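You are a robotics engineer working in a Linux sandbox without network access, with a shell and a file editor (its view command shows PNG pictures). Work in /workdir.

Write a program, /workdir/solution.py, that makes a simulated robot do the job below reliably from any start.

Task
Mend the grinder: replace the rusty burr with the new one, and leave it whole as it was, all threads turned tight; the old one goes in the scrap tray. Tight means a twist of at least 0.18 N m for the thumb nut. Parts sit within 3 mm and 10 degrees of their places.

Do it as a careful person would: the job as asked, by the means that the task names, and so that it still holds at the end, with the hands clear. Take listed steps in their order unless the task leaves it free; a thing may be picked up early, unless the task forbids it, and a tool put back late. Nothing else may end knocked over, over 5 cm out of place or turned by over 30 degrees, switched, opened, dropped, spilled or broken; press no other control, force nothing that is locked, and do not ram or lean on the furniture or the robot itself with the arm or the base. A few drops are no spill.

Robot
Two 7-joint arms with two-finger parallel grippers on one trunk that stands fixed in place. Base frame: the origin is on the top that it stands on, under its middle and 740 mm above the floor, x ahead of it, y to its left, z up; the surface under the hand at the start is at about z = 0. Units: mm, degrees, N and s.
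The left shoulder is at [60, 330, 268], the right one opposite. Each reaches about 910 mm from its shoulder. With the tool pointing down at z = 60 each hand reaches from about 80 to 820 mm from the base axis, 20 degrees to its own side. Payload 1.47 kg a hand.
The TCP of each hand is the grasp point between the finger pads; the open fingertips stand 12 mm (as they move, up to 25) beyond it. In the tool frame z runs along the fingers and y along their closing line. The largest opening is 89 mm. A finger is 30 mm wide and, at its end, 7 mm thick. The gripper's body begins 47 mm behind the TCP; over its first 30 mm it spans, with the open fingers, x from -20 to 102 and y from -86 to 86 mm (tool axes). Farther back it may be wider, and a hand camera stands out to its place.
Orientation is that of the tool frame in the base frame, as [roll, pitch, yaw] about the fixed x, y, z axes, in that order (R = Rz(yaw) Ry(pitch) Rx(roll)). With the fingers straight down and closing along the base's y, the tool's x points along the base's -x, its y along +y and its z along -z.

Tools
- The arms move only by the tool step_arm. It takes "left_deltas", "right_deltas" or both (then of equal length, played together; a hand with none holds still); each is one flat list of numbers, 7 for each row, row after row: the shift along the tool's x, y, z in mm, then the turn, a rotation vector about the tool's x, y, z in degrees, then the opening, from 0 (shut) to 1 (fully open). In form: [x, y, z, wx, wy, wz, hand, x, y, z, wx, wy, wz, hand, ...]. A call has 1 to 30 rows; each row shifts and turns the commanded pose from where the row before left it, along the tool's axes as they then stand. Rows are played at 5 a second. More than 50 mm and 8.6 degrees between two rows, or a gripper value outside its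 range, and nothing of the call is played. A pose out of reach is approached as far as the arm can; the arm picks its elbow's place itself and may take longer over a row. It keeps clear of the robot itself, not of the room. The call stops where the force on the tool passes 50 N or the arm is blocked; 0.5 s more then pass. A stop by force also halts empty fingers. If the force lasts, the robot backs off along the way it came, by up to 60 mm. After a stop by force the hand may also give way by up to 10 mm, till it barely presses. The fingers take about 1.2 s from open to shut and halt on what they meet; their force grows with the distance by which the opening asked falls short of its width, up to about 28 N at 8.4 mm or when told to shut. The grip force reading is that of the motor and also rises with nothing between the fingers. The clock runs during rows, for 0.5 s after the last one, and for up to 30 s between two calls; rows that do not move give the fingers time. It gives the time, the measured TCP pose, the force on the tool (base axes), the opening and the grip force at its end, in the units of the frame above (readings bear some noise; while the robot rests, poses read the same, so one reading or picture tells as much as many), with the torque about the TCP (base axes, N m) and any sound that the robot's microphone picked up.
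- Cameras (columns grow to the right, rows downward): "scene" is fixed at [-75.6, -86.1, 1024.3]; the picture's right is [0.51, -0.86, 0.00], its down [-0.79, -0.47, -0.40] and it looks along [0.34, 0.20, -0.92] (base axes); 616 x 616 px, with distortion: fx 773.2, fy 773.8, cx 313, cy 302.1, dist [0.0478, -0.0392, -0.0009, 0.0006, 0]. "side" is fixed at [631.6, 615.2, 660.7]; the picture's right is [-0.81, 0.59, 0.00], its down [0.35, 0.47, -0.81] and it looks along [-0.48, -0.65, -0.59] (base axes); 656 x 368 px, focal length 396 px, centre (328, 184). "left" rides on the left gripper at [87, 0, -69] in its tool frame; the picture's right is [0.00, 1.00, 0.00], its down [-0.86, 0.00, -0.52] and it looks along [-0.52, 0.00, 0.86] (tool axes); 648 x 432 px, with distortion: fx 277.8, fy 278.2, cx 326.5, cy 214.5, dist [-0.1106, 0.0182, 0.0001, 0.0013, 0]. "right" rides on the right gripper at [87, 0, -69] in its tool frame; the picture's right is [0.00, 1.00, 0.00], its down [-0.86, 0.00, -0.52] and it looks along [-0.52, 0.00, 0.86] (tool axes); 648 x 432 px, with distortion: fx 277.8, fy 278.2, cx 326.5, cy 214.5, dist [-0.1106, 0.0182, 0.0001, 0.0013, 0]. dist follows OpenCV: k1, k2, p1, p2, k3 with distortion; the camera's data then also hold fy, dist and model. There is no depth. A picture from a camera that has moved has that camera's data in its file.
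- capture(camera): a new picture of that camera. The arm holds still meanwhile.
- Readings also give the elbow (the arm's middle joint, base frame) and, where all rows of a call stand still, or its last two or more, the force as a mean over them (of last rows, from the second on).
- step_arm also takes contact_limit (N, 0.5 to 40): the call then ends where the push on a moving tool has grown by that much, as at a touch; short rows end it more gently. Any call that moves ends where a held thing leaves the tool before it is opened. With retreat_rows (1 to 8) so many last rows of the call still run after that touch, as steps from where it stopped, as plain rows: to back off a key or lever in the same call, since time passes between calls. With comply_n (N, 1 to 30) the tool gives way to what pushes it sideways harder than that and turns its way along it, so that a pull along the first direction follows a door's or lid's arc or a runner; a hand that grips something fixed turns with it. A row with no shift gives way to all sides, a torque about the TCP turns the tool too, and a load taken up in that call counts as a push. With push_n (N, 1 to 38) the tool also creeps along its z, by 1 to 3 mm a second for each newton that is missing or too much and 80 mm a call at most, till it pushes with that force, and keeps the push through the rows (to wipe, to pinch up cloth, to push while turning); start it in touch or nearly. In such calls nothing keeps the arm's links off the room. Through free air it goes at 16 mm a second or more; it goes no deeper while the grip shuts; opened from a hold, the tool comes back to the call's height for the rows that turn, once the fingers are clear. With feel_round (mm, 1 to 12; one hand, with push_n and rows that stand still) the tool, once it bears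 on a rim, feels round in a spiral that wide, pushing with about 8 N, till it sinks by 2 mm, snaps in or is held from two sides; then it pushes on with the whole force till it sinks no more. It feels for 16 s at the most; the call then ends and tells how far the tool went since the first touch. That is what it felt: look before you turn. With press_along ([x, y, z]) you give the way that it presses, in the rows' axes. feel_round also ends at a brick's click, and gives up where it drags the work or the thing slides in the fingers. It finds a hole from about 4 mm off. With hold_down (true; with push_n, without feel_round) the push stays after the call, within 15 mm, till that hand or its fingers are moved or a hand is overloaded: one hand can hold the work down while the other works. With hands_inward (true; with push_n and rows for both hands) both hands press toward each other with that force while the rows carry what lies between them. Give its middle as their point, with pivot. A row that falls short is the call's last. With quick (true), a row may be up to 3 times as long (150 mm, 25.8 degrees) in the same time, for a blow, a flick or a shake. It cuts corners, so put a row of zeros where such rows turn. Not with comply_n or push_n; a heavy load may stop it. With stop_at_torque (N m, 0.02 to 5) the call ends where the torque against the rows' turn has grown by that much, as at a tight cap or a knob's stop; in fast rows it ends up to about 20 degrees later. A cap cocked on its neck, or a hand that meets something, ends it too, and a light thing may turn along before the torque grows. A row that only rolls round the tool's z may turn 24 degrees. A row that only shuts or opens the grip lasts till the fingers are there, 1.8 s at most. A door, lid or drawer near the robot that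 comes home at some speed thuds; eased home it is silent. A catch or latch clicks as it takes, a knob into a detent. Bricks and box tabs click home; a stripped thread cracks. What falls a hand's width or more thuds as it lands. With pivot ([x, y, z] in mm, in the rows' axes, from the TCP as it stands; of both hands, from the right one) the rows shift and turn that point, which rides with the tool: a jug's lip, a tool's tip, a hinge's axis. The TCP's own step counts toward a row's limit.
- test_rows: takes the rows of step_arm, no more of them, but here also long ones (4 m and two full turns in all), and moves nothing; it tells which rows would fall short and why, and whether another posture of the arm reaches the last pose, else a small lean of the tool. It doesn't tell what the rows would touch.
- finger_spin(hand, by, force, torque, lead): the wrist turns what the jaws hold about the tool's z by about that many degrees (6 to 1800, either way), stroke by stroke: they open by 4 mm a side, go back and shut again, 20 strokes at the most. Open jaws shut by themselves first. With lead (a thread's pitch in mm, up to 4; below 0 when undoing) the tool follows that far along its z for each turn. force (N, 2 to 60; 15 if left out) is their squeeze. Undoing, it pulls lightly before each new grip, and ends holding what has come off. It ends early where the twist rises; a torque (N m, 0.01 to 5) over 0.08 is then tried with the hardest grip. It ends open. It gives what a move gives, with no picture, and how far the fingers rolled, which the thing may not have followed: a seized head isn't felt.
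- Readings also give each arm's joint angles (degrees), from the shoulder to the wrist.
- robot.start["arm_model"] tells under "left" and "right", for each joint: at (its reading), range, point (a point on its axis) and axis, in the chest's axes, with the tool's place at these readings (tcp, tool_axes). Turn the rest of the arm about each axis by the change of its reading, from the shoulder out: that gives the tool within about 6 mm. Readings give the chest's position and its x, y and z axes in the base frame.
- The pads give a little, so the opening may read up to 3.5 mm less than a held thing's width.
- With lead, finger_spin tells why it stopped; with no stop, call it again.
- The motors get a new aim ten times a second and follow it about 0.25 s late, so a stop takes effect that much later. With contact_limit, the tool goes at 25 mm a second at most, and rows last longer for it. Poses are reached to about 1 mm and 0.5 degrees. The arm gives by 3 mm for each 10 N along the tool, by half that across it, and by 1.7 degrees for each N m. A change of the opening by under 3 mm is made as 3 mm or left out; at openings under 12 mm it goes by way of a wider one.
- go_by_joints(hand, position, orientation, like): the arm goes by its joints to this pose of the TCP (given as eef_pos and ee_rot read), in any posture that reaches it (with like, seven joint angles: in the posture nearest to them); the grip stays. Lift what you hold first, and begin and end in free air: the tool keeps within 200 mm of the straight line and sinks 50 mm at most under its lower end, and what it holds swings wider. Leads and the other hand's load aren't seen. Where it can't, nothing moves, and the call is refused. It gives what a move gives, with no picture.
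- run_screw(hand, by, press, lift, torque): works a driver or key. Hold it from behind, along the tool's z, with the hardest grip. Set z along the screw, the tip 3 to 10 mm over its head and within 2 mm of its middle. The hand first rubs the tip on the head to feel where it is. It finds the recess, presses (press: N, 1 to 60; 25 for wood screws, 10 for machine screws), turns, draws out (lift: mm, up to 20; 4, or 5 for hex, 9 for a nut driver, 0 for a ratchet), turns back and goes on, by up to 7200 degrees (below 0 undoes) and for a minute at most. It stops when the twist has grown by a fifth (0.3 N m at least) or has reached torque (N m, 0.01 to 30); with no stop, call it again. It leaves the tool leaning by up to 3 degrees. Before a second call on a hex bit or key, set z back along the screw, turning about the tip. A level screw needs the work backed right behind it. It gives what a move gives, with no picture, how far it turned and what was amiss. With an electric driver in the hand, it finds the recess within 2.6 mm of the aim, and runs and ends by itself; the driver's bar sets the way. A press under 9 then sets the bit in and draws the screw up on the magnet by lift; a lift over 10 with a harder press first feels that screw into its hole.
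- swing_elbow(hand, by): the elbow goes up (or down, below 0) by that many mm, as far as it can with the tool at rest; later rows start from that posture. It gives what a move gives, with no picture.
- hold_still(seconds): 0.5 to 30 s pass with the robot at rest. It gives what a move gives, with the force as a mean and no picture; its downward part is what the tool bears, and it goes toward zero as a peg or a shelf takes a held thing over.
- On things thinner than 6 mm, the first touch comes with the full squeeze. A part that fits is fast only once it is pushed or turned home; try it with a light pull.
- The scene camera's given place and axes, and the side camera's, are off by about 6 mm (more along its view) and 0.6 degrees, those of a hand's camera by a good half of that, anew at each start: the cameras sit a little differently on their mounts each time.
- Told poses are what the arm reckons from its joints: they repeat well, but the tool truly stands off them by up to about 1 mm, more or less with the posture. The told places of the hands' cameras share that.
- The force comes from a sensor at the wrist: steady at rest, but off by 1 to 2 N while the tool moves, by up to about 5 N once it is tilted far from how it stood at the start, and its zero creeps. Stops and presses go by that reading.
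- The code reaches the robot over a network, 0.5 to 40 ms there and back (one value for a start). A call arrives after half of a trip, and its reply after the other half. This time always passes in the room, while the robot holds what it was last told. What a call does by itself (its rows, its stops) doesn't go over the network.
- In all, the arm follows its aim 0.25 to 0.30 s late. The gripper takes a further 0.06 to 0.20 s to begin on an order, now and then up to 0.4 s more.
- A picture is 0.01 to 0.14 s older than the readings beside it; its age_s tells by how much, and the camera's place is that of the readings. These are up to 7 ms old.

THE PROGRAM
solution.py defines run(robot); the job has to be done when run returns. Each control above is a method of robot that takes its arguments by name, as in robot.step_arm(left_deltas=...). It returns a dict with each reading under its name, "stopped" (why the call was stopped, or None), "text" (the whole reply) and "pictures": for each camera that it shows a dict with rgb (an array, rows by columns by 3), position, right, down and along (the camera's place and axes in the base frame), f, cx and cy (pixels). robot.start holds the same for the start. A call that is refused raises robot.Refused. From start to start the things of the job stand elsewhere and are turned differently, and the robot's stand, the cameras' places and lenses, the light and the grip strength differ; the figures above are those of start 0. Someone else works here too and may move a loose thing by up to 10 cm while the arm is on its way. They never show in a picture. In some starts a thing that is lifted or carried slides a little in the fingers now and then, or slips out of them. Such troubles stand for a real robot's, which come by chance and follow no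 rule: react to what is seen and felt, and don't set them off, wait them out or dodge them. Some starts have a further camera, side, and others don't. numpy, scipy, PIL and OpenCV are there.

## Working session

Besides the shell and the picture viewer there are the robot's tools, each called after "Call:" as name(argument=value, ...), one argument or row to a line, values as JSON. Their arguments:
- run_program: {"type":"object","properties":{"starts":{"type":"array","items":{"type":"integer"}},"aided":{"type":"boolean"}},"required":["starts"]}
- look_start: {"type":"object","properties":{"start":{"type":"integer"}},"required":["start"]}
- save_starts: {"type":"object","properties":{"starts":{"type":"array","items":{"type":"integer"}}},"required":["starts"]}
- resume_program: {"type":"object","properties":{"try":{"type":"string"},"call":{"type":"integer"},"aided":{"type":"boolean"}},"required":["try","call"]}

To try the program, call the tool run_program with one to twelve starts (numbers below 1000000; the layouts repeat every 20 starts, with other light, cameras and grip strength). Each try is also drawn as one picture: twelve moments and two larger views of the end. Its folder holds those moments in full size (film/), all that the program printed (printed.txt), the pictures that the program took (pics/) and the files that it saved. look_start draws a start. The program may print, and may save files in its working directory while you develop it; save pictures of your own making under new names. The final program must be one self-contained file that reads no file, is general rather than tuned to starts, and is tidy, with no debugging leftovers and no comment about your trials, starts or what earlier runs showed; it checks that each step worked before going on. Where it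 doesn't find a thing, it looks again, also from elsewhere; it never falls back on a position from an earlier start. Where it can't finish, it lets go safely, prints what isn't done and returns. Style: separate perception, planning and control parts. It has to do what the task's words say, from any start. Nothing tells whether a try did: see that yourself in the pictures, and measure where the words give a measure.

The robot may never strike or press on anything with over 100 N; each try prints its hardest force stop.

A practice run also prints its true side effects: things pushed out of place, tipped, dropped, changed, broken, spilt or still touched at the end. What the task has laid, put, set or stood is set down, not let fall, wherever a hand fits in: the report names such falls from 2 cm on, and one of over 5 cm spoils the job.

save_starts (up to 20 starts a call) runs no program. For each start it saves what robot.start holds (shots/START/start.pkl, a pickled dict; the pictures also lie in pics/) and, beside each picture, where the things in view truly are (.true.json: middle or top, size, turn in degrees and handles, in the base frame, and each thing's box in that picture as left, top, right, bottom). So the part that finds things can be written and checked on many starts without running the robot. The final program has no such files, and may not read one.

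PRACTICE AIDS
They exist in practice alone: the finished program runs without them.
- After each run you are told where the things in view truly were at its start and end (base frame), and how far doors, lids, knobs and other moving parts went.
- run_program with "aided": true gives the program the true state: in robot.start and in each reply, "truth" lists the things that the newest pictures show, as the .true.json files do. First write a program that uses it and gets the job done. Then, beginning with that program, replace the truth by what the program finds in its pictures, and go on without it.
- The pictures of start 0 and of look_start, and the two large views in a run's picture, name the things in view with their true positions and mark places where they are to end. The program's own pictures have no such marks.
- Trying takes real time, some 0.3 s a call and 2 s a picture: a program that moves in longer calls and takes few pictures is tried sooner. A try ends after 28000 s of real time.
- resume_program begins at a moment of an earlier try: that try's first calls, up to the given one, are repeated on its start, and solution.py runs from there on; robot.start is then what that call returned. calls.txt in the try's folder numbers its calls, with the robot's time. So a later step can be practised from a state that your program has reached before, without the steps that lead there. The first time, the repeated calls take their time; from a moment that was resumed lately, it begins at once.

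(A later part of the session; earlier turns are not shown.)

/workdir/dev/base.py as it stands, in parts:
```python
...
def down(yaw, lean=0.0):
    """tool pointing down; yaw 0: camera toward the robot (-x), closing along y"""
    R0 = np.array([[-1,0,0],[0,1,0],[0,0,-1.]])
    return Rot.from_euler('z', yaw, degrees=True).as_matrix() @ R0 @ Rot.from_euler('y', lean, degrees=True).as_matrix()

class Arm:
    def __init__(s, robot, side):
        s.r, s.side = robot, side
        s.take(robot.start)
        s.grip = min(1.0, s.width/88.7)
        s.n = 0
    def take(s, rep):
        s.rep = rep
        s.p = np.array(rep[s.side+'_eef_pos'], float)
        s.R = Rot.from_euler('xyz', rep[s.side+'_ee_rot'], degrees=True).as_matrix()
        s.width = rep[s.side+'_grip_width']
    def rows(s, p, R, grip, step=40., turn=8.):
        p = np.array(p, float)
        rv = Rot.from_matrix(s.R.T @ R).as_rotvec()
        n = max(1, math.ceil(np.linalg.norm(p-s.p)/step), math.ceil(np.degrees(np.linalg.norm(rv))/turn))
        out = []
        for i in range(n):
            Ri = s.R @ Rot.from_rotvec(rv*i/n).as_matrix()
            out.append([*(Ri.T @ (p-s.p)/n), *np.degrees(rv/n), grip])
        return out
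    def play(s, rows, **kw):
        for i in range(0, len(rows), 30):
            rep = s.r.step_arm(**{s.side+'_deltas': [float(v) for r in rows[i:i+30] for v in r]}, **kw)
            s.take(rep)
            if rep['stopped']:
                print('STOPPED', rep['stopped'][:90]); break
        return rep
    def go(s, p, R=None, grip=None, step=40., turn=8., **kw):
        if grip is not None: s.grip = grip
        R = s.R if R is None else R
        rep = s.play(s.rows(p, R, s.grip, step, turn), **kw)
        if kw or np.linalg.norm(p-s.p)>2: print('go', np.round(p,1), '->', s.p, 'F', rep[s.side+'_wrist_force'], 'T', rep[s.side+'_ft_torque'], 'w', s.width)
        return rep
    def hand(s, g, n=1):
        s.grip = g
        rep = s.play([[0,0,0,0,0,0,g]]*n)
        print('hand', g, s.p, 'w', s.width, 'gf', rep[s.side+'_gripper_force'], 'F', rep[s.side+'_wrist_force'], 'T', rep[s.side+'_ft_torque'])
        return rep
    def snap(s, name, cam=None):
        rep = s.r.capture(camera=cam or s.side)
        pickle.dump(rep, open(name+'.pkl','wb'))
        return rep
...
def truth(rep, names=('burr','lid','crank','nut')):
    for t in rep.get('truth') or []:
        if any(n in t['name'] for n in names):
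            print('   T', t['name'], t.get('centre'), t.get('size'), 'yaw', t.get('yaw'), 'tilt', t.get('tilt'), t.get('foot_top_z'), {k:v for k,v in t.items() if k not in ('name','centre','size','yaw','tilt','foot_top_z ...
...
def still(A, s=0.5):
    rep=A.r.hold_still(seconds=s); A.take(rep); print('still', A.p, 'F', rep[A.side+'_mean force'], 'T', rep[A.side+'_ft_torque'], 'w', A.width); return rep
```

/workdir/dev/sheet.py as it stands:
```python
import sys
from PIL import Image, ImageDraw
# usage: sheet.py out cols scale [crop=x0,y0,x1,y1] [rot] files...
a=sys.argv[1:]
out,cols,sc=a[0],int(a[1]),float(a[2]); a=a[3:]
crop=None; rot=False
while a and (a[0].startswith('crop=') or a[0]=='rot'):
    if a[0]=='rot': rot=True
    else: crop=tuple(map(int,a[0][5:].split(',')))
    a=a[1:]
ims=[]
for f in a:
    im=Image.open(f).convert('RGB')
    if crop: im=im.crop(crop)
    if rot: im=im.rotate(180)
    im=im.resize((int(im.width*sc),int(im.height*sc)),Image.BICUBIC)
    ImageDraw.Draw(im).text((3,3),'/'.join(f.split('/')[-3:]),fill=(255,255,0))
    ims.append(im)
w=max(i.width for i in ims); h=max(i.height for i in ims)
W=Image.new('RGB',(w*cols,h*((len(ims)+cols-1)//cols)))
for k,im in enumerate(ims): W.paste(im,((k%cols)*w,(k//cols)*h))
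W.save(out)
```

Call:
resume_program(
  try="006_start0",
  call=126,
  aided=true,
)

```text
start 0: the program ran to its end; ended at 369 s after 39 calls; force stops 0; side effects: none; picture: runs/007_start0/film.png
truly, at the start (base frame, mm): new burr middle [150.0, -14.0, 28.0], turned 39.0 degrees; hopper lid middle [270.0, 120.0, 132.0], turned -90.0 degrees; grinder crank middle [270.0, 79.0, 170.0], turned -90.0 degrees; thumb nut middle [270.0, 120.0, 174.0], turned -90.0 degrees; scrap tray top [251.0, -123.0, 4.0], turned 88.0 degrees; grounds drawer middle [255.0, 120.0, 24.0], slid to 0.0 (shut 0.0, open 60.0); grinder leaflet middle [534.0, 61.0, 133.0], turned -101.0 degrees
truly, at the end (base frame, mm): new burr middle [98.0, -7.0, 28.0], turned 37.0 degrees; hopper lid middle [231.0, 450.0, 18.0], turned -90.0 degrees; grinder crank middle [331.0, 290.0, 20.0], turned -90.0 degrees; thumb nut middle [331.0, 420.0, 10.0], turned 90.0 degrees; rusty burr middle [251.0, -124.0, 32.0], turned -91.0 degrees; scrap tray top [251.0, -123.0, 4.0], turned 88.0 degrees; grounds drawer middle [255.0, 120.0, 24.0], slid to 0.0 (shut 0.0, open 60.0); grinder leaflet middle [534.0, 61.0, 133.0], turned -101.0 degrees; scrap tray middle [251.0, -123.0, 14.0], turned 88.0 degrees
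truly, parts that move: grounds drawer slides from 0 (shut) to 60 (open) mm: 0 at the start, 0 to 0 on the way, 0 at the end
   X {'stopped': None, 't': 324.6}
   TXT ['t: 324.6']
[58.7, -36.2, -11.3, 144.6, -6.9, 71.3, -128.4]
go [270 120 135] -> [270.5 120.3 134.8] F [0.0, 0.1, 0.1] T [0.0, -0.01, 0.03] w 35.1
hand 0 [270.4 120.2 134.7] w 17.3 gf 27.9 F [0.1, -0.6, 0.2] T [-0.02, 0.02, 0.02]
go [270 120 290] -> [269.9 120.2 292.1] F [0.2, -0.1, -1.2] T [0.02, 0.01, 0.02] w 17.3
still [269.9 120.3 291.7] F [0.13, -0.09, -1.24] T [0.03, 0.02, 0.02] w 17.3
   T rusty burr [270.0, 121.0, 251.0] [33.0, 33.0, 56.0] yaw -90.0 tilt 0 [223.0, 279.0] {}
STOPPED stopped in row 11 (left hand): the force on the tool changed by as much as was asked; the 
go [ 251 -123   40] -> [ 250.7 -123.7   72.4] F [0.3, 0.2, -0.3] T [-0.02, 0.0, 0.02] w 17.3
still [ 250.7 -123.7   72.4] F [0.44, 0.03, -0.18] T [-0.04, 0.03, 0.02] w 17.3
   T rusty burr [251.0, -124.0, 32.0] [33.0, 33.0, 56.0] yaw -91.0 tilt 0 [4.0, 60.0] {}
hand 0.4 [ 250.7 -123.7   72.4] w 35.5 gf 0.1 F [0.2, 0.2, -0.2] T [-0.02, 0.01, 0.02]
hand 0 [149.7 -14.9  69.3] w 0.0 gf 22.6 F [0.1, 0.2, 0.0] T [-0.02, -0.01, 0.02]
still [149.5 -14.4 270. ] F [-0.32, 0.18, -0.01] T [-0.01, -0.1, 0.02] w 0.0
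   T new burr [98.0, -7.0, 28.0] [33.0, 33.0, 56.0] yaw 37.0 tilt 0 [0.0, 56.0] {}
   T new burr [98.0, -7.0, 28.0] [33.0, 33.0, 56.0] yaw 37.0 tilt 0 [0.0, 56.0] {}
```

```bash
cd /workdir; R=$(ls -d runs/* | tail -1); echo $R; tail -1 $R/calls.txt; python3 dev/sheet.py tmp/b.png 4 1.2 crop=130,0,530,400 $(ls $R/pics/*left.png | tail -n +2)
```

```text
runs/007_start0
165 369.2 s capture
```

View /workdir/tmp/b.png

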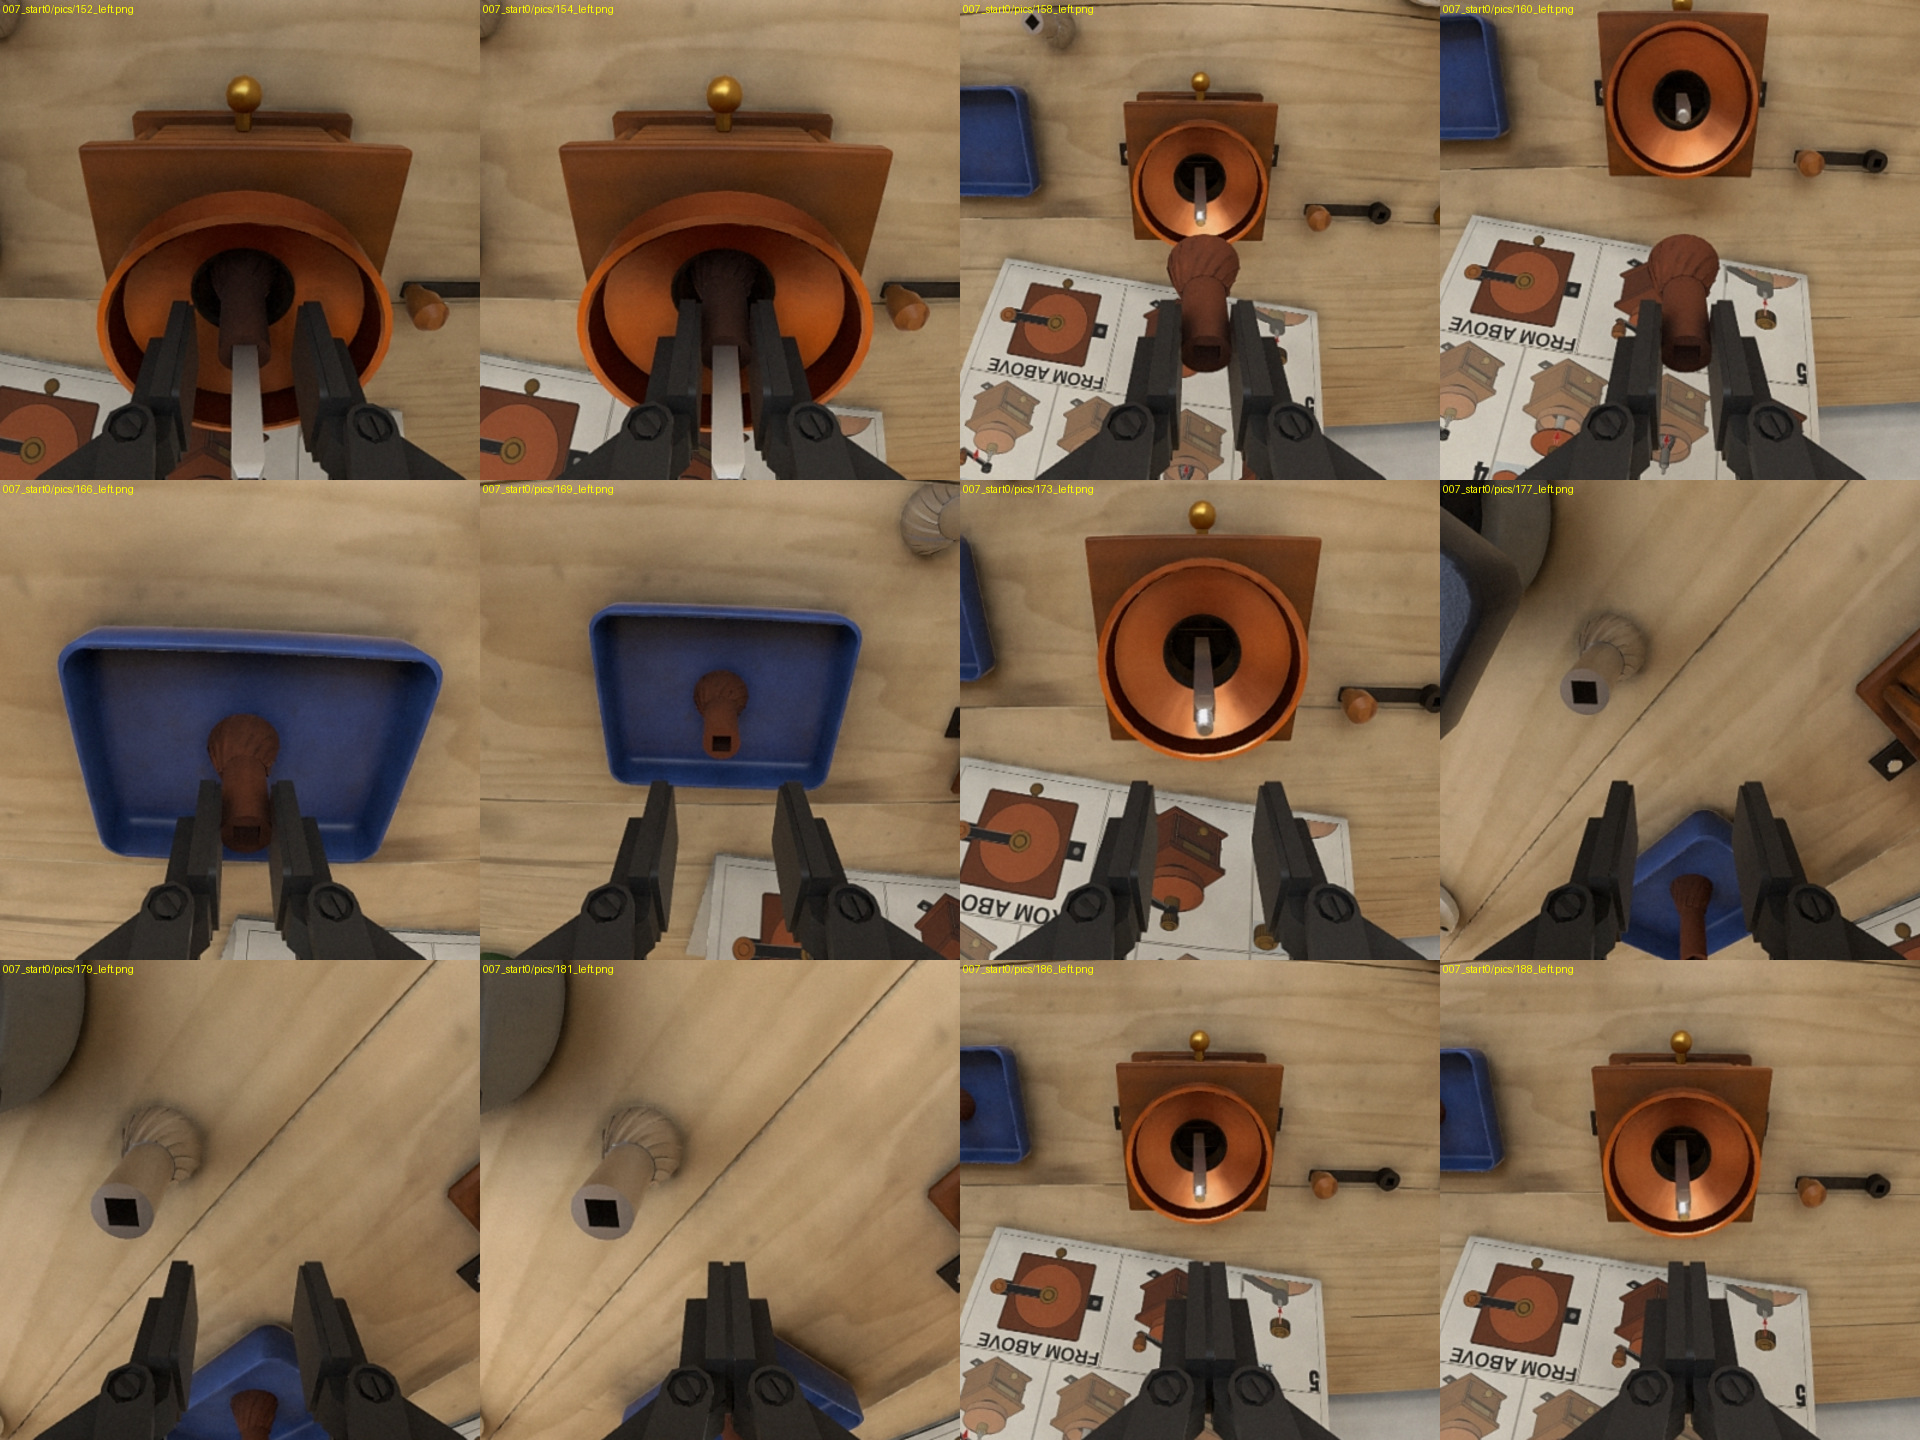

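```bash
cd /workdir; cat > dev/e7.py <<'EOF'
def run(robot):
    L = Arm(robot,'left'); Rr = Arm(robot,'right')
    print(L.rep['left_joint angles'], L.rep['right_joint angles'])
    L.grip=0.4
    def test(A, pts):
        p0,R0=A.p,A.R; rows=[]
        for p,R in pts:
            rows+=A.rows(p,R,0.4,step=1000,turn=90); A.p,A.R=np.array(p,float),R
        A.p,A.R=p0,R0
        return robot.test_rows(**{A.side+'_deltas':[float(v) for r in rows for v in r]})
    r=test(L,[([98,-7,250],down(-90)),([98,-7,70],down(-90))]); print(r)
    for yaw in (0,45,90,135,179,-135,-45):
        r=test(L,[([200,0,250],down(yaw)),([98,-7,250],down(yaw)),([98,-7,70],down(yaw))]); print(yaw, r['text'])
    # precision: keep a commanded pose
    cmd=None
    def step(d):
        rep=L.play([[*d,0,0,0,0.4]]); print('step',d,L.p, rep['left_ee_rot'])
    step([0,0,0]); step([0,0,0]); still(L); step([0.3,0,0]); step([0.3,0,0]); step([0.3,0,0]); step([-0.3,0,0]); step([-0.3,0,0]); step([-0.3,0,0]); still(L)
    step([30,0,0]); step([0,0,0]); step([-30,0,0]); step([0,0,0]); step([0,0,-40]); step([0,0,0]); step([0,0,40]); step([0,0,0]); step([0,40,0]); step([0,0,0]); step([0,-40,0]); step([0,0,0]); still(L,2)
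    rep=L.play([[0,0,0,0,0,0,0.4]]); print(rep["left joints allow a turn about the tool's z of"], rep['left_joint angles'])
    for k in range(2):
        rep=L.play([[0,0,0,0,0,-24,0.4]]*5); print(L.p, rep['left_ee_rot'], rep['left_joint angles'], rep['t'])
    L.go([330,120,250],down(150)); L.go([300,50,200],down(160,-30)); L.snap('m1'); L.go([300,50,300],down(150)); L.snap('m2','side'); L.snap('m3','scene')
EOF
cat dev/base.py dev/e7.py > solution.py
```

```text
(no output)
```

Call:
resume_program(
  try="007_start0",
  call=165,
  aided=true,
)

```text
start 0: the program ran to its end; ended at 400 s after 40 calls; force stops 0; side effects: none; picture: runs/008_start0/film.png
truly, at the start (base frame, mm): new burr middle [150.0, -14.0, 28.0], turned 39.0 degrees; hopper lid middle [270.0, 120.0, 132.0], turned -90.0 degrees; grinder crank middle [270.0, 79.0, 170.0], turned -90.0 degrees; thumb nut middle [270.0, 120.0, 174.0], turned -90.0 degrees; scrap tray top [251.0, -123.0, 4.0], turned 88.0 degrees; grounds drawer middle [255.0, 120.0, 24.0], slid to 0.0 (shut 0.0, open 60.0); grinder leaflet middle [534.0, 61.0, 133.0], turned -101.0 degrees
truly, at the end (base frame, mm): new burr middle [98.0, -7.0, 28.0], turned 37.0 degrees; hopper lid middle [231.0, 450.0, 18.0], turned -90.0 degrees; grinder crank middle [331.0, 290.0, 20.0], turned -90.0 degrees; thumb nut middle [331.0, 420.0, 10.0], turned 90.0 degrees; rusty burr middle [251.0, -124.0, 32.0], turned -91.0 degrees; scrap tray top [251.0, -123.0, 4.0], turned 88.0 degrees; grounds drawer middle [255.0, 120.0, 24.0], slid to 0.0 (shut 0.0, open 60.0); grinder leaflet middle [534.0, 61.0, 133.0], turned -101.0 degrees; scrap tray middle [251.0, -123.0, 14.0], turned 88.0 degrees
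truly, parts that move: grounds drawer slides from 0 (shut) to 60 (open) mm: 0 at the start, 0 to 0 on the way, 0 at the end
en': [0.0, 60.0]}, {'name': 'grinder leaflet', 'centre': [534.0, 61.0, 133.0], 'size': [420.0, 193.0, 265.0], 'yaw': -101.0, 'tilt': 0, 'foot_top_z': [0.0, 265.0]}, {'name': 'scrap tray', 'centre': [251.0, -123.0, 14.0], 'size': [140.0, 110.0, 28.0], 'yaw': 88.0, 'tilt': 0, 'foot_top_z': [0.0, 28.0]}], 'pictures': {}}
0 left hand would fall short: row 3 (row 3: the arm would meet the robot's body; short by 58.0 mm and 0.0 degrees; no clear posture reaches the last pose from here; it does with the tool turned by [-11.0, 11.0, 0.0] degrees about the base axes)
45 every row is in reach
90 every row is in reach
135 every row is in reach
179 every row is in reach
-135 left hand would fall short: row 2, 3, 4 (row 2: joint 1, 7 at its end (1 is at the shoulder); short by 11.0 mm and 11.0 degrees; another posture of the arm reaches the last pose)
-45 every row is in reach
step [0, 0, 0] [269.7 118.9 250.5] [179.7, 0.2, -179.9]
step [0, 0, 0] [269.7 118.9 250.5] [179.7, 0.2, -179.9]
still [269.7 118.9 250.5] F [-0.15, -0.12, -0.12] T [0.04, -0.04, 0.02] w 35.9
step [0.3, 0, 0] [269.7 118.9 250.5] [179.7, 0.2, -179.9]
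step [0.3, 0, 0] [269.7 118.9 250.5] [179.7, 0.2, -179.9]
step [0.3, 0, 0] [269.7 118.9 250.5] [179.7, 0.2, -179.9]
step [-0.3, 0, 0] [269.7 118.9 250.5] [179.7, 0.2, -179.9]
step [-0.3, 0, 0] [269.7 118.9 250.5] [179.7, 0.2, -179.9]
step [-0.3, 0, 0] [269.7 118.9 250.5] [179.7, 0.2, -179.9]
still [269.7 118.9 250.5] F [-0.12, -0.07, -0.09] T [0.05, -0.03, 0.02] w 35.9
step [30, 0, 0] [239.9 119.3 250. ] [179.7, 0.3, -179.9]
step [0, 0, 0] [240.4 119.2 250.2] [179.7, 0.2, -179.9]
step [-30, 0, 0] [270.6 119.5 250.3] [179.6, 0.1, -179.9]
step [0, 0, 0] [270.1 119.7 250.1] [179.7, 0.3, -179.9]
step [0, 0, -40] [269.7 119.2 290.6] [179.7, 0.3, 180.0]
step [0, 0, 0] [270.  119.3 290.4] [179.7, 0.2, -179.9]
step [0, 0, 40] [270.3 119.  251.4] [179.7, 0.2, -179.9]
step [0, 0, 0] [270.  119.3 251.3] [179.7, 0.3, -179.9]
step [0, 40, 0] [269.6 159.5 250.7] [179.9, 0.3, -180.0]
step [0, 0, 0] [269.1 159.2 250.6] [179.9, 0.3, -179.9]
step [0, -40, 0] [269.9 120.2 249.9] [179.9, 0.3, -179.9]
step [0, 0, 0] [270.  120.1 249.9] [179.9, 0.3, -180.0]
still [269.9 120.1 249.9] F [0.23, 0.04, -0.31] T [0.01, 0.03, 0.03] w 35.9
[120.0, -360.0] [60.3, -36.7, -12.4, 144.9, -8.1, 71.2, -127.1]
[270.4 120.  250.6] [-179.9, 0.1, -59.8] [32.3, -36.2, 10.6, 144.6, 6.4, 71.3, -21.0] 392.8
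[270.5 120.1 250.1] [-179.9, 0.0, 60.3] [4.1, -43.1, 32.3, 143.8, 22.1, 75.7, 83.4] 394.4
```

```bash
cd /workdir; R=$(ls -d runs/* | tail -1); echo $R; head -n 12 $R/printed.txt; python3 dev/sheet.py tmp/b.png 3 1 $(ls $R/pics/*.png | tail -n 3)
```

```text
runs/008_start0
[59.3, -36.2, -11.4, 144.5, -7.5, 71.4, -127.4] [26.4, -30.7, -17.7, 115.3, -9.0, 94.1, -169.5]
{'stopped': None, 'text': 'every row is in reach', 'every row is in reach': '', 'truth': [{'name': 'new burr', 'centre': [98.0, -7.0, 28.0], 'size': [33.0, 33.0, 56.0], 'yaw': 37.0, 'tilt': 0, 'foot_top_z': [0.0, 56.0]}, {'name': 'hopper lid', 'centre': [231.0, 450.0, 18.0], 'size': [100.0, 100.0, 36.0], 'yaw': -90.0, 'tilt': 0, 'foot_top_z': [0.0, 36.0]}, {'name': 'grinder crank', 'centre': [331.0, 290.0, 20.0], 'size': [104.0, 25.0, 40.0], 'yaw': -90.0, 'tilt': 0, 'foot_top_z': [0.0, 40.0]}, {'name': 'thumb nut', 'centre': [331.0, 420.0, 10.0], 'size': [27.0, 27.0, 20.0], 'yaw': 90.0, 'tilt': 0, 'foot_top_z': [0.0, 20.0]}, {'name': 'rusty burr', 'centre': [251.0, -124.0, 32.0], 'size': [33.0, 33.0, 56.0], 'yaw': -91.0, 'tilt': 0, 'foot_top_z': [4.0, 60.0]}, {'name': 'scrap tray', 'top': [251.0, -123.0, 4.0], 'size': [128.0, 98.0], 'yaw': 88.0}, {'name': 'grounds drawer', 'centre': [255.0, 120.0, 24.0], 'handles': [[198.0, 120.0, 30.0]], 'moves': 'slides', 'axis': [-1.0, 0.0, 0.0], 'now': 0.0, 'shut_open': [0.0, 60.0]}, {'name': 'grinder leaflet', 'centre': [534.0, 61.0, 133.0], 'size': [420.0, 193.0, 265.0], 'yaw': -101.0, 'tilt': 0, 'foot_top_z': [0.0, 265.0]}, {'name': 'scrap tray', 'centre': [251.0, -123.0, 14.0], 'size': [140.0, 110.0, 28.0], 'yaw': 88.0, 'tilt': 0, 'foot_top_z': [0.0, 28.0]}], 'pictures': {}}
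0 left hand would fall short: row 3 (row 3: the arm would meet the robot's body; short by 58.0 mm and 0.0 degrees; no clear posture reaches the last pose from here; it does with the tool turned by [-11.0, 11.0, 0.0] degrees about the base axes)
45 every row is in reach
90 every row is in reach
135 every row is in reach
179 every row is in reach
-135 left hand would fall short: row 2, 3, 4 (row 2: joint 1, 7 at its end (1 is at the shoulder); short by 11.0 mm and 11.0 degrees; another posture of the arm reaches the last pose)
-45 every row is in reach
step [0, 0, 0] [269.7 118.9 250.5] [179.7, 0.2, -179.9]
step [0, 0, 0] [269.7 118.9 250.5] [179.7, 0.2, -179.9]
still [269.7 118.9 250.5] F [-0.15, -0.12, -0.12] T [0.04, -0.04, 0.02] w 35.9
```

View /workdir/tmp/b.png

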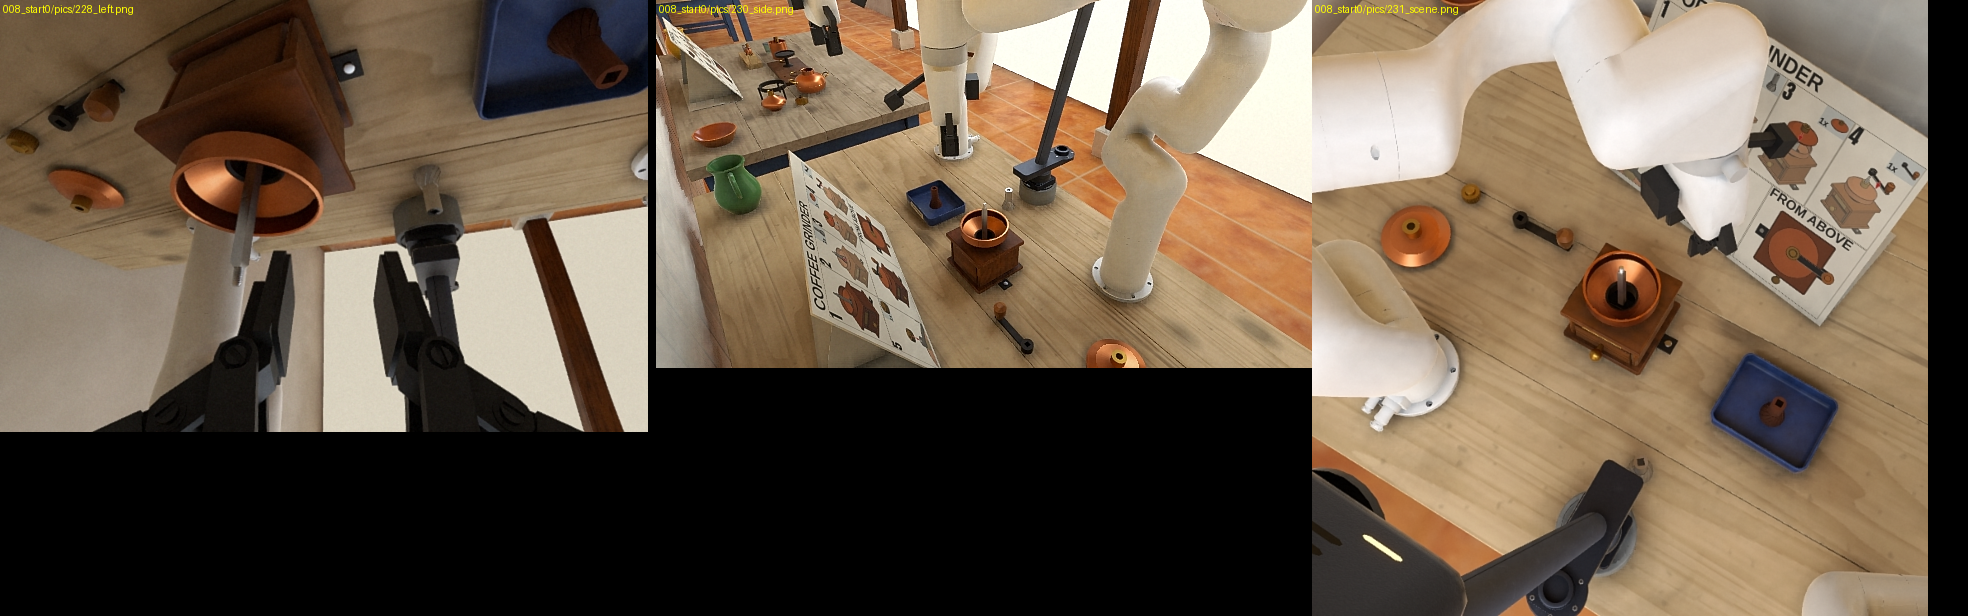

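```bash
cd /workdir; cat > dev/e8.py <<'EOF'
def run(robot):
    L = Arm(robot,'left')
    L.grip=0.4
    L.go([270,120,250],down(90))
    p0=L.p.copy(); R0=L.R.copy(); cmd=np.zeros(3)
    def step(d,n=1,z=0):
        nonlocal cmd
        d=np.array(d,float); cmd=cmd+d*n
        rep=L.play([[*d,0,0,0,0.4]]*n+[[0,0,0,0,0,0,0.4]]*z); print(d,n,z,'cmd',np.round(cmd,1),'err',np.round(R0.T@(L.p-p0)-cmd,1), np.round(np.degrees(Rot.from_matrix(R0.T@L.R).as_rotvec()),1))
    for k in range(8): step([0.3,0,0])
    for k in range(8): step([-0.3,0,0])
    for k in range(4): step([0,0.6,0])
    for k in range(4): step([0,-0.6,0])
    for k in range(2):
        step([0,0,-2],5); step([0,0,2],5); step([0,0,-10],2); step([0,0,10],2); step([0,0,-10],2,3); step([0,0,10],2,3)
EOF
cat dev/base.py dev/e8.py > solution.py
```

```text
(no output)
```

Call:
resume_program(
  try="008_start0",
  call=165,
)

```text
start 0: the program ran to its end; ended at 406 s after 37 calls; force stops 0; side effects: none; picture: runs/009_start0/film.png
truly, at the start (base frame, mm): new burr middle [150.0, -14.0, 28.0], turned 39.0 degrees; hopper lid middle [270.0, 120.0, 132.0], turned -90.0 degrees; grinder crank middle [270.0, 79.0, 170.0], turned -90.0 degrees; thumb nut middle [270.0, 120.0, 174.0], turned -90.0 degrees; scrap tray top [251.0, -123.0, 4.0], turned 88.0 degrees; grounds drawer middle [255.0, 120.0, 24.0], slid to 0.0 (shut 0.0, open 60.0); grinder leaflet middle [534.0, 61.0, 133.0], turned -101.0 degrees
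truly, at the end (base frame, mm): new burr middle [98.0, -7.0, 28.0], turned 37.0 degrees; hopper lid middle [231.0, 450.0, 18.0], turned -90.0 degrees; grinder crank middle [331.0, 290.0, 20.0], turned -90.0 degrees; thumb nut middle [331.0, 420.0, 10.0], turned 90.0 degrees; rusty burr middle [251.0, -124.0, 32.0], turned -91.0 degrees; scrap tray top [251.0, -123.0, 4.0], turned 88.0 degrees; grounds drawer middle [255.0, 120.0, 24.0], slid to 0.0 (shut 0.0, open 60.0); grinder leaflet middle [534.0, 61.0, 133.0], turned -101.0 degrees; scrap tray middle [251.0, -123.0, 14.0], turned 88.0 degrees
truly, parts that move: grounds drawer slides from 0 (shut) to 60 (open) mm: 0 at the start, 0 to 0 on the way, 0 at the end
 ] 1 0 cmd [1.2 0.  0. ] err [-0.3 -0.4  0.1] [ 0.   0.  -0.1]
[0.3 0.  0. ] 1 0 cmd [1.5 0.  0. ] err [-0.3  0.5  0.1] [ 0.   0.  -0.1]
[0.3 0.  0. ] 1 0 cmd [1.8 0.  0. ] err [-0.6  0.4  0.1] [ 0.   0.  -0.1]
[0.3 0.  0. ] 1 0 cmd [2.1 0.  0. ] err [ 0.1 -0.   0.3] [ 0.   0.  -0.1]
[0.3 0.  0. ] 1 0 cmd [2.4 0.  0. ] err [-0.3 -0.   0.3] [ 0.   0.  -0.1]
[-0.3  0.   0. ] 1 0 cmd [2.1 0.  0. ] err [-0.  -0.   0.3] [ 0.   0.  -0.1]
[-0.3  0.   0. ] 1 0 cmd [1.8 0.  0. ] err [ 0.3 -0.   0.3] [ 0.   0.  -0.1]
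[-0.3  0.   0. ] 1 0 cmd [1.5 0.  0. ] err [0.  0.6 0.2] [ 0.   0.  -0.1]
[-0.3  0.   0. ] 1 0 cmd [1.2 0.  0. ] err [0.4 0.5 0.1] [ 0.   0.  -0.1]
[-0.3  0.   0. ] 1 0 cmd [0.9 0.  0. ] err [0.7 0.5 0.1] [ 0.   0.  -0.1]
[-0.3  0.   0. ] 1 0 cmd [0.6 0.  0. ] err [-0.7  0.3  0.3] [ 0.   0.  -0.1]
[-0.3  0.   0. ] 1 0 cmd [0.3 0.  0. ] err [-0.3  0.3  0.2] [ 0.   0.  -0.1]
[-0.3  0.   0. ] 1 0 cmd [-0.  0.  0.] err [0.  0.3 0.2] [ 0.   0.  -0.1]
[0.  0.6 0. ] 1 0 cmd [-0.   0.6  0. ] err [ 0.  -0.3  0.2] [ 0.   0.  -0.1]
[0.  0.6 0. ] 1 0 cmd [-0.   1.2  0. ] err [-0.4  0.5  0.4] [ 0.   0.  -0.1]
[0.  0.6 0. ] 1 0 cmd [-0.   1.8  0. ] err [-0.4 -0.2  0.4] [ 0.   0.  -0.1]
[0.  0.6 0. ] 1 0 cmd [-0.   2.4  0. ] err [ 0.1  0.2 -0.9] [ 0.   0.  -0.1]
[ 0.  -0.6  0. ] 1 0 cmd [-0.   1.8  0. ] err [ 0.   0.8 -0.8] [ 0.   0.  -0.1]
[ 0.  -0.6  0. ] 1 0 cmd [-0.   1.2  0. ] err [-0.2  0.4 -0.8] [ 0.   0.  -0.1]
[ 0.  -0.6  0. ] 1 0 cmd [-0.   0.6  0. ] err [ 0.1 -0.3 -0.5] [ 0.  -0.1 -0.1]
[ 0.  -0.6  0. ] 1 0 cmd [-0. -0.  0.] err [-0.8  0.3 -0.4] [ 0.   0.  -0.1]
[ 0.  0. -2.] 5 0 cmd [ -0.  -0. -10.] err [-0.3  0.1 -0.6] [ 0.   0.  -0.1]
[0. 0. 2.] 5 0 cmd [-0. -0.  0.] err [-0.3  0.1 -0.1] [-0.1 -0.1 -0.1]
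[  0.   0. -10.] 2 0 cmd [ -0.  -0. -20.] err [-0.6  0.4 -0.1] [ 0.   0.  -0.1]
[ 0.  0. 10.] 2 0 cmd [-0. -0.  0.] err [-0.5  0.5 -0.3] [-0.1 -0.1 -0.1]
[  0.   0. -10.] 2 3 cmd [ -0.  -0. -20.] err [-0.3  0.6 -0.1] [ 0.   0.  -0.1]
[ 0.  0. 10.] 2 3 cmd [-0. -0.  0.] err [-0.4  0.3 -0.3] [ 0.   0.  -0.1]
[ 0.  0. -2.] 5 0 cmd [ -0.  -0. -10.] err [-0.   0.3 -0.1] [ 0.   0.  -0.1]
[0. 0. 2.] 5 0 cmd [-0. -0.  0.] err [-0.2  0.4 -0.4] [-0.1 -0.1 -0.1]
[  0.   0. -10.] 2 0 cmd [ -0.  -0. -20.] err [-0.5 -0.2 -0.6] [ 0.   0.  -0.1]
[ 0.  0. 10.] 2 0 cmd [-0. -0.  0.] err [-0.2  0.  -0.5] [-0.1 -0.1 -0.1]
[  0.   0. -10.] 2 3 cmd [ -0.  -0. -20.] err [-0.4  0.6 -0. ] [ 0.   0.  -0.1]
[ 0.  0. 10.] 2 3 cmd [-0. -0.  0.] err [-0.4  0.4 -0.3] [ 0.   0.  -0.1]
```

```bash
cd /workdir; R=$(ls -d runs/* | tail -1); echo $R; head -n 6 $R/printed.txt
```

```text
runs/009_start0
[0.3 0.  0. ] 1 0 cmd [0.3 0.  0. ] err [-0.3  0.1  0. ] [ 0.   0.  -0.1]
[0.3 0.  0. ] 1 0 cmd [0.6 0.  0. ] err [-0.6  0.1  0. ] [ 0.   0.  -0.1]
[0.3 0.  0. ] 1 0 cmd [0.9 0.  0. ] err [-0.  -0.5  0. ] [ 0.   0.  -0.1]
[0.3 0.  0. ] 1 0 cmd [1.2 0.  0. ] err [-0.3 -0.4  0.1] [ 0.   0.  -0.1]
[0.3 0.  0. ] 1 0 cmd [1.5 0.  0. ] err [-0.3  0.5  0.1] [ 0.   0.  -0.1]
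[0.3 0.  0. ] 1 0 cmd [1.8 0.  0. ] err [-0.6  0.4  0.1] [ 0.   0.  -0.1]
```

```bash
cd /workdir; python3 - <<'EOF'
s=open('dev/base.py').read()
s=s.replace("""        s.take(robot.start)
""","""        s.take(robot.start); s.cp, s.cR = s.p.copy(), s.R.copy()
""")
s=s.replace("rv = Rot.from_matrix(s.R.T @ R).as_rotvec()","rv = Rot.from_matrix(s.cR.T @ R).as_rotvec()").replace("np.linalg.norm(p-s.p)/step","np.linalg.norm(p-s.cp)/step").replace("Ri = s.R @","Ri = s.cR @").replace("Ri.T @ (p-s.p)/n","Ri.T @ (p-s.cp)/n")
s=s.replace("""        R = s.R if R is None else R
        rep = s.play(s.rows(p, R, s.grip, step, turn), **kw)
""","""        R = s.cR if R is None else R
        c0 = s.cp.copy(); p=np.array(p,float)
        rep = s.play(s.rows(p, R, s.grip, step, turn), **kw)
        if rep['stopped']:
            d=(p-c0)/max(1e-6,np.linalg.norm(p-c0)); s.cp = c0+d*((s.p-c0)@d)
        else:
            s.cp, s.cR = p, R
            if np.linalg.norm(p-s.p)>3: s.cp, s.cR = s.p.copy(), s.R.copy()
            elif not kw: s.cp = s.cp+0.3*(s.p-s.cp); s.cR = s.cR@Rot.from_rotvec(0.3*Rot.from_matrix(s.cR.T@s.R).as_rotvec()).as_matrix()
""")
s=s.replace("print('STOPPED', rep['stopped'][:90]); break","(print('STOPPED', rep['stopped'][:200]) if 'as was asked' not in rep['stopped'] else 0); break")
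open('dev/base.py','w').write(s)
EOF
cat > dev/e9.py <<'EOF'
def run(robot):
    L = Arm(robot,'left')
    L.grip=0.4
    L.go([270,120,250],down(-53)); L.go([98,-7,250]); L.go([98,-7,100]); L.go([98,-7,66],step=10); L.snap('d0'); L.hand(0); truth(L.snap('d1'),['new'])
    L.go([98,-7,260]); L.go([270,120,260],down(0)); L.go([270,120,250]); truth(L.snap('d2'),['new'])
    for dx,dy,dyaw in [(0,0,0),(1,0,0),(2,0,0),(3,0,0),(0,1,0),(0,2,0),(0,3,0),(0,0,4),(0,0,8),(0,0,14),(0,0,30)]:
        L.go([270+dx,120+dy,246],down(dyaw))
        print('--',dx,dy,dyaw, L.p)
        L.go([270+dx,120+dy,205],step=3,contact_limit=5)
        truth(L.rep,['new'])
        L.go([270+dx,120+dy,246],step=10)
    L.go([270,120,246],down(0)); L.go([270,120,120],step=4,contact_limit=6);  truth(L.snap('d3'),['new'])
EOF
cat dev/base.py dev/e9.py > solution.py
```

```text
(no output)
```

Call:
resume_program(
  try="008_start0",
  call=165,
  aided=true,
)

```text
start 0: the program ran to its end; ended at 446 s after 47 calls; force stops 0; side effects: wm burr is still touched; picture: runs/010_start0/film.png
truly, at the start (base frame, mm): new burr middle [150.0, -14.0, 28.0], turned 39.0 degrees; hopper lid middle [270.0, 120.0, 132.0], turned -90.0 degrees; grinder crank middle [270.0, 79.0, 170.0], turned -90.0 degrees; thumb nut middle [270.0, 120.0, 174.0], turned -90.0 degrees; scrap tray top [251.0, -123.0, 4.0], turned 88.0 degrees; grounds drawer middle [255.0, 120.0, 24.0], slid to 0.0 (shut 0.0, open 60.0); grinder leaflet middle [534.0, 61.0, 133.0], turned -101.0 degrees
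truly, at the end (base frame, mm): new burr middle [270.0, 120.0, 94.0], turned 90.0 degrees; hopper lid middle [231.0, 450.0, 18.0], turned -90.0 degrees; grinder crank middle [331.0, 290.0, 20.0], turned -90.0 degrees; thumb nut middle [331.0, 420.0, 10.0], turned 90.0 degrees; rusty burr middle [251.0, -124.0, 32.0], turned -91.0 degrees; scrap tray top [251.0, -123.0, 4.0], turned 88.0 degrees; grounds drawer middle [255.0, 120.0, 24.0], slid to 0.0 (shut 0.0, open 60.0); grinder leaflet middle [534.0, 61.0, 133.0], turned -101.0 degrees; scrap tray middle [251.0, -123.0, 14.0], turned 88.0 degrees
truly, parts that move: grounds drawer slides from 0 (shut) to 60 (open) mm: 0 at the start, 0 to 0 on the way, 0 at the end
}
-- 0 0 0 [270.4 119.3 246.3]
go [270. 120. 205.] -> [270.1 119.4 205.5] F [0.3, -0.1, -1.6] T [0.02, -0.05, 0.03] w 17.3
   T new burr [270.0, 120.0, 167.0] [33.0, 33.0, 56.0] yaw 91.0 tilt 0 [138.0, 195.0] {}
-- 1 0 0 [270.2 119.7 246.6]
go [271. 120. 205.] -> [270.7 119.6 205.7] F [-0.2, 0.3, -1.4] T [-0.03, -0.05, 0.03] w 17.3
   T new burr [271.0, 120.0, 167.0] [33.0, 33.0, 56.0] yaw 91.0 tilt 0 [139.0, 195.0] {}
-- 2 0 0 [272.2 119.7 246.4]
go [272. 120. 205.] -> [271.6 119.9 205.1] F [-0.5, -0.3, -1.6] T [-0.03, -0.01, 0.03] w 17.3
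   T new burr [271.0, 120.0, 166.0] [33.0, 33.0, 56.0] yaw 90.0 tilt 2 [138.0, 195.0] {}
-- 3 0 0 [273.1 120.1 246.3]
go [273. 120. 205.] -> [272.5 119.9 208.6] F [-0.9, -0.3, -1.8] T [-0.04, -0.05, 0.06] w 17.3
   T new burr [271.0, 120.0, 170.0] [33.0, 33.0, 56.0] yaw 90.0 tilt 3 [141.0, 199.0] {}
-- 0 1 0 [270.2 121.1 246.3]
go [270. 121. 205.] -> [270.2 120.4 205.9] F [0.3, -0.1, -1.0] T [-0.07, -0.01, 0.03] w 17.3
   T new burr [270.0, 120.0, 167.0] [33.0, 33.0, 56.0] yaw 90.0 tilt 1 [139.0, 195.0] {}
-- 0 2 0 [269.5 121.8 246.7]
go [270. 122. 205.] -> [269.6 120.8 206.6] F [0.3, -3.3, -0.2] T [-0.13, -0.05, 0.01] w 17.3
   T new burr [270.0, 121.0, 168.0] [33.0, 33.0, 56.0] yaw 90.0 tilt 1 [140.0, 196.0] {}
-- 0 3 0 [270.1 122.1 246.8]
go [270. 123. 205.] -> [270.8 121.6 226.4] F [-0.5, -1.5, 0.2] T [-0.07, -0.03, 0.03] w 17.7
   T new burr [270.0, 121.0, 188.0] [33.0, 33.0, 56.0] yaw 90.0 tilt 1 [159.0, 216.0] {}
-- 0 0 4 [270.4 119.8 245.9]
go [270. 120. 205.] -> [270.3 120.1 205.3] F [0.1, 0.2, -1.0] T [-0.04, 0.0, 0.03] w 17.3
   T new burr [270.0, 120.0, 162.0] [33.0, 33.0, 56.0] yaw 94.0 tilt 0 [134.0, 190.0] {}
-- 0 0 8 [270.1 119.9 246. ]
go [270. 120. 205.] -> [270.5 119.9 230.3] F [0.9, -0.6, -0.6] T [-0.03, -0.11, 0.02] w 17.3
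   T new burr [270.0, 120.0, 187.0] [33.0, 33.0, 56.0] yaw 98.0 tilt 0 [159.0, 215.0] {}
-- 0 0 14 [269.7 120.2 245.8]
go [270. 120. 205.] -> [270.5 119.3 230.4] F [0.5, 0.1, -0.4] T [-0.05, -0.08, 0.02] w 17.3
   T new burr [270.0, 120.0, 188.0] [33.0, 33.0, 56.0] yaw 104.0 tilt 0 [159.0, 216.0] {}
-- 0 0 30 [269.7 120.2 246.4]
go [270. 120. 205.] -> [270.2 119.5 231.2] F [-0.3, -0.2, 0.3] T [0.01, -0.05, 0.03] w 17.3
   T new burr [270.0, 120.0, 188.0] [33.0, 33.0, 56.0] yaw 120.0 tilt 0 [160.0, 217.0] {}
go [270. 120. 120.] -> [270.1 119.6 137. ] F [-0.7, 0.6, 0.4] T [0.0, -0.08, 0.03] w 17.3
   T new burr [270.0, 120.0, 94.0] [33.0, 33.0, 56.0] yaw 90.0 tilt 0 [66.0, 122.0] {}
```

```bash
cd /workdir; R=$(ls -d runs/* | tail -1); echo $R; cat $R/printed.txt | cut -c1-130; python3 dev/sheet.py tmp/b.png 4 1.2 crop=130,0,530,400 $(ls $R/pics/*left.png | tail -n +2)
```

```text
runs/010_start0
hand 0 [97.7 -7.3 66.8] w 17.3 gf 27.8 F [-0.3, 0.4, -0.3] T [-0.04, -0.04, 0.02]
   T new burr [98.0, -7.0, 28.0] [33.0, 33.0, 56.0] yaw 37.0 tilt 0 [0.0, 56.0] {}
   T new burr [270.0, 121.0, 212.0] [33.0, 33.0, 56.0] yaw 91.0 tilt 1 [183.0, 240.0] {}
-- 0 0 0 [270.4 119.3 246.3]
go [270. 120. 205.] -> [270.1 119.4 205.5] F [0.3, -0.1, -1.6] T [0.02, -0.05, 0.03] w 17.3
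   T new burr [270.0, 120.0, 167.0] [33.0, 33.0, 56.0] yaw 91.0 tilt 0 [138.0, 195.0] {}
-- 1 0 0 [270.2 119.7 246.6]
go [271. 120. 205.] -> [270.7 119.6 205.7] F [-0.2, 0.3, -1.4] T [-0.03, -0.05, 0.03] w 17.3
   T new burr [271.0, 120.0, 167.0] [33.0, 33.0, 56.0] yaw 91.0 tilt 0 [139.0, 195.0] {}
-- 2 0 0 [272.2 119.7 246.4]
go [272. 120. 205.] -> [271.6 119.9 205.1] F [-0.5, -0.3, -1.6] T [-0.03, -0.01, 0.03] w 17.3
   T new burr [271.0, 120.0, 166.0] [33.0, 33.0, 56.0] yaw 90.0 tilt 2 [138.0, 195.0] {}
-- 3 0 0 [273.1 120.1 246.3]
go [273. 120. 205.] -> [272.5 119.9 208.6] F [-0.9, -0.3, -1.8] T [-0.04, -0.05, 0.06] w 17.3
   T new burr [271.0, 120.0, 170.0] [33.0, 33.0, 56.0] yaw 90.0 tilt 3 [141.0, 199.0] {}
-- 0 1 0 [270.2 121.1 246.3]
go [270. 121. 205.] -> [270.2 120.4 205.9] F [0.3, -0.1, -1.0] T [-0.07, -0.01, 0.03] w 17.3
   T new burr [270.0, 120.0, 167.0] [33.0, 33.0, 56.0] yaw 90.0 tilt 1 [139.0, 195.0] {}
-- 0 2 0 [269.5 121.8 246.7]
go [270. 122. 205.] -> [269.6 120.8 206.6] F [0.3, -3.3, -0.2] T [-0.13, -0.05, 0.01] w 17.3
   T new burr [270.0, 121.0, 168.0] [33.0, 33.0, 56.0] yaw 90.0 tilt 1 [140.0, 196.0] {}
-- 0 3 0 [270.1 122.1 246.8]
go [270. 123. 205.] -> [270.8 121.6 226.4] F [-0.5, -1.5, 0.2] T [-0.07, -0.03, 0.03] w 17.7
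   T new burr [270.0, 121.0, 188.0] [33.0, 33.0, 56.0] yaw 90.0 tilt 1 [159.0, 216.0] {}
-- 0 0 4 [270.4 119.8 245.9]
go [270. 120. 205.] -> [270.3 120.1 205.3] F [0.1, 0.2, -1.0] T [-0.04, 0.0, 0.03] w 17.3
   T new burr [270.0, 120.0, 162.0] [33.0, 33.0, 56.0] yaw 94.0 tilt 0 [134.0, 190.0] {}
-- 0 0 8 [270.1 119.9 246. ]
go [270. 120. 205.] -> [270.5 119.9 230.3] F [0.9, -0.6, -0.6] T [-0.03, -0.11, 0.02] w 17.3
   T new burr [270.0, 120.0, 187.0] [33.0, 33.0, 56.0] yaw 98.0 tilt 0 [159.0, 215.0] {}
-- 0 0 14 [269.7 120.2 245.8]
go [270. 120. 205.] -> [270.5 119.3 230.4] F [0.5, 0.1, -0.4] T [-0.05, -0.08, 0.02] w 17.3
   T new burr [270.0, 120.0, 188.0] [33.0, 33.0, 56.0] yaw 104.0 tilt 0 [159.0, 216.0] {}
-- 0 0 30 [269.7 120.2 246.4]
go [270. 120. 205.] -> [270.2 119.5 231.2] F [-0.3, -0.2, 0.3] T [0.01, -0.05, 0.03] w 17.3
   T new burr [270.0, 120.0, 188.0] [33.0, 33.0, 56.0] yaw 120.0 tilt 0 [160.0, 217.0] {}
go [270. 120. 120.] -> [270.1 119.6 137. ] F [-0.7, 0.6, 0.4] T [0.0, -0.08, 0.03] w 17.3
   T new burr [270.0, 120.0, 94.0] [33.0, 33.0, 56.0] yaw 90.0 tilt 0 [66.0, 122.0] {}
```

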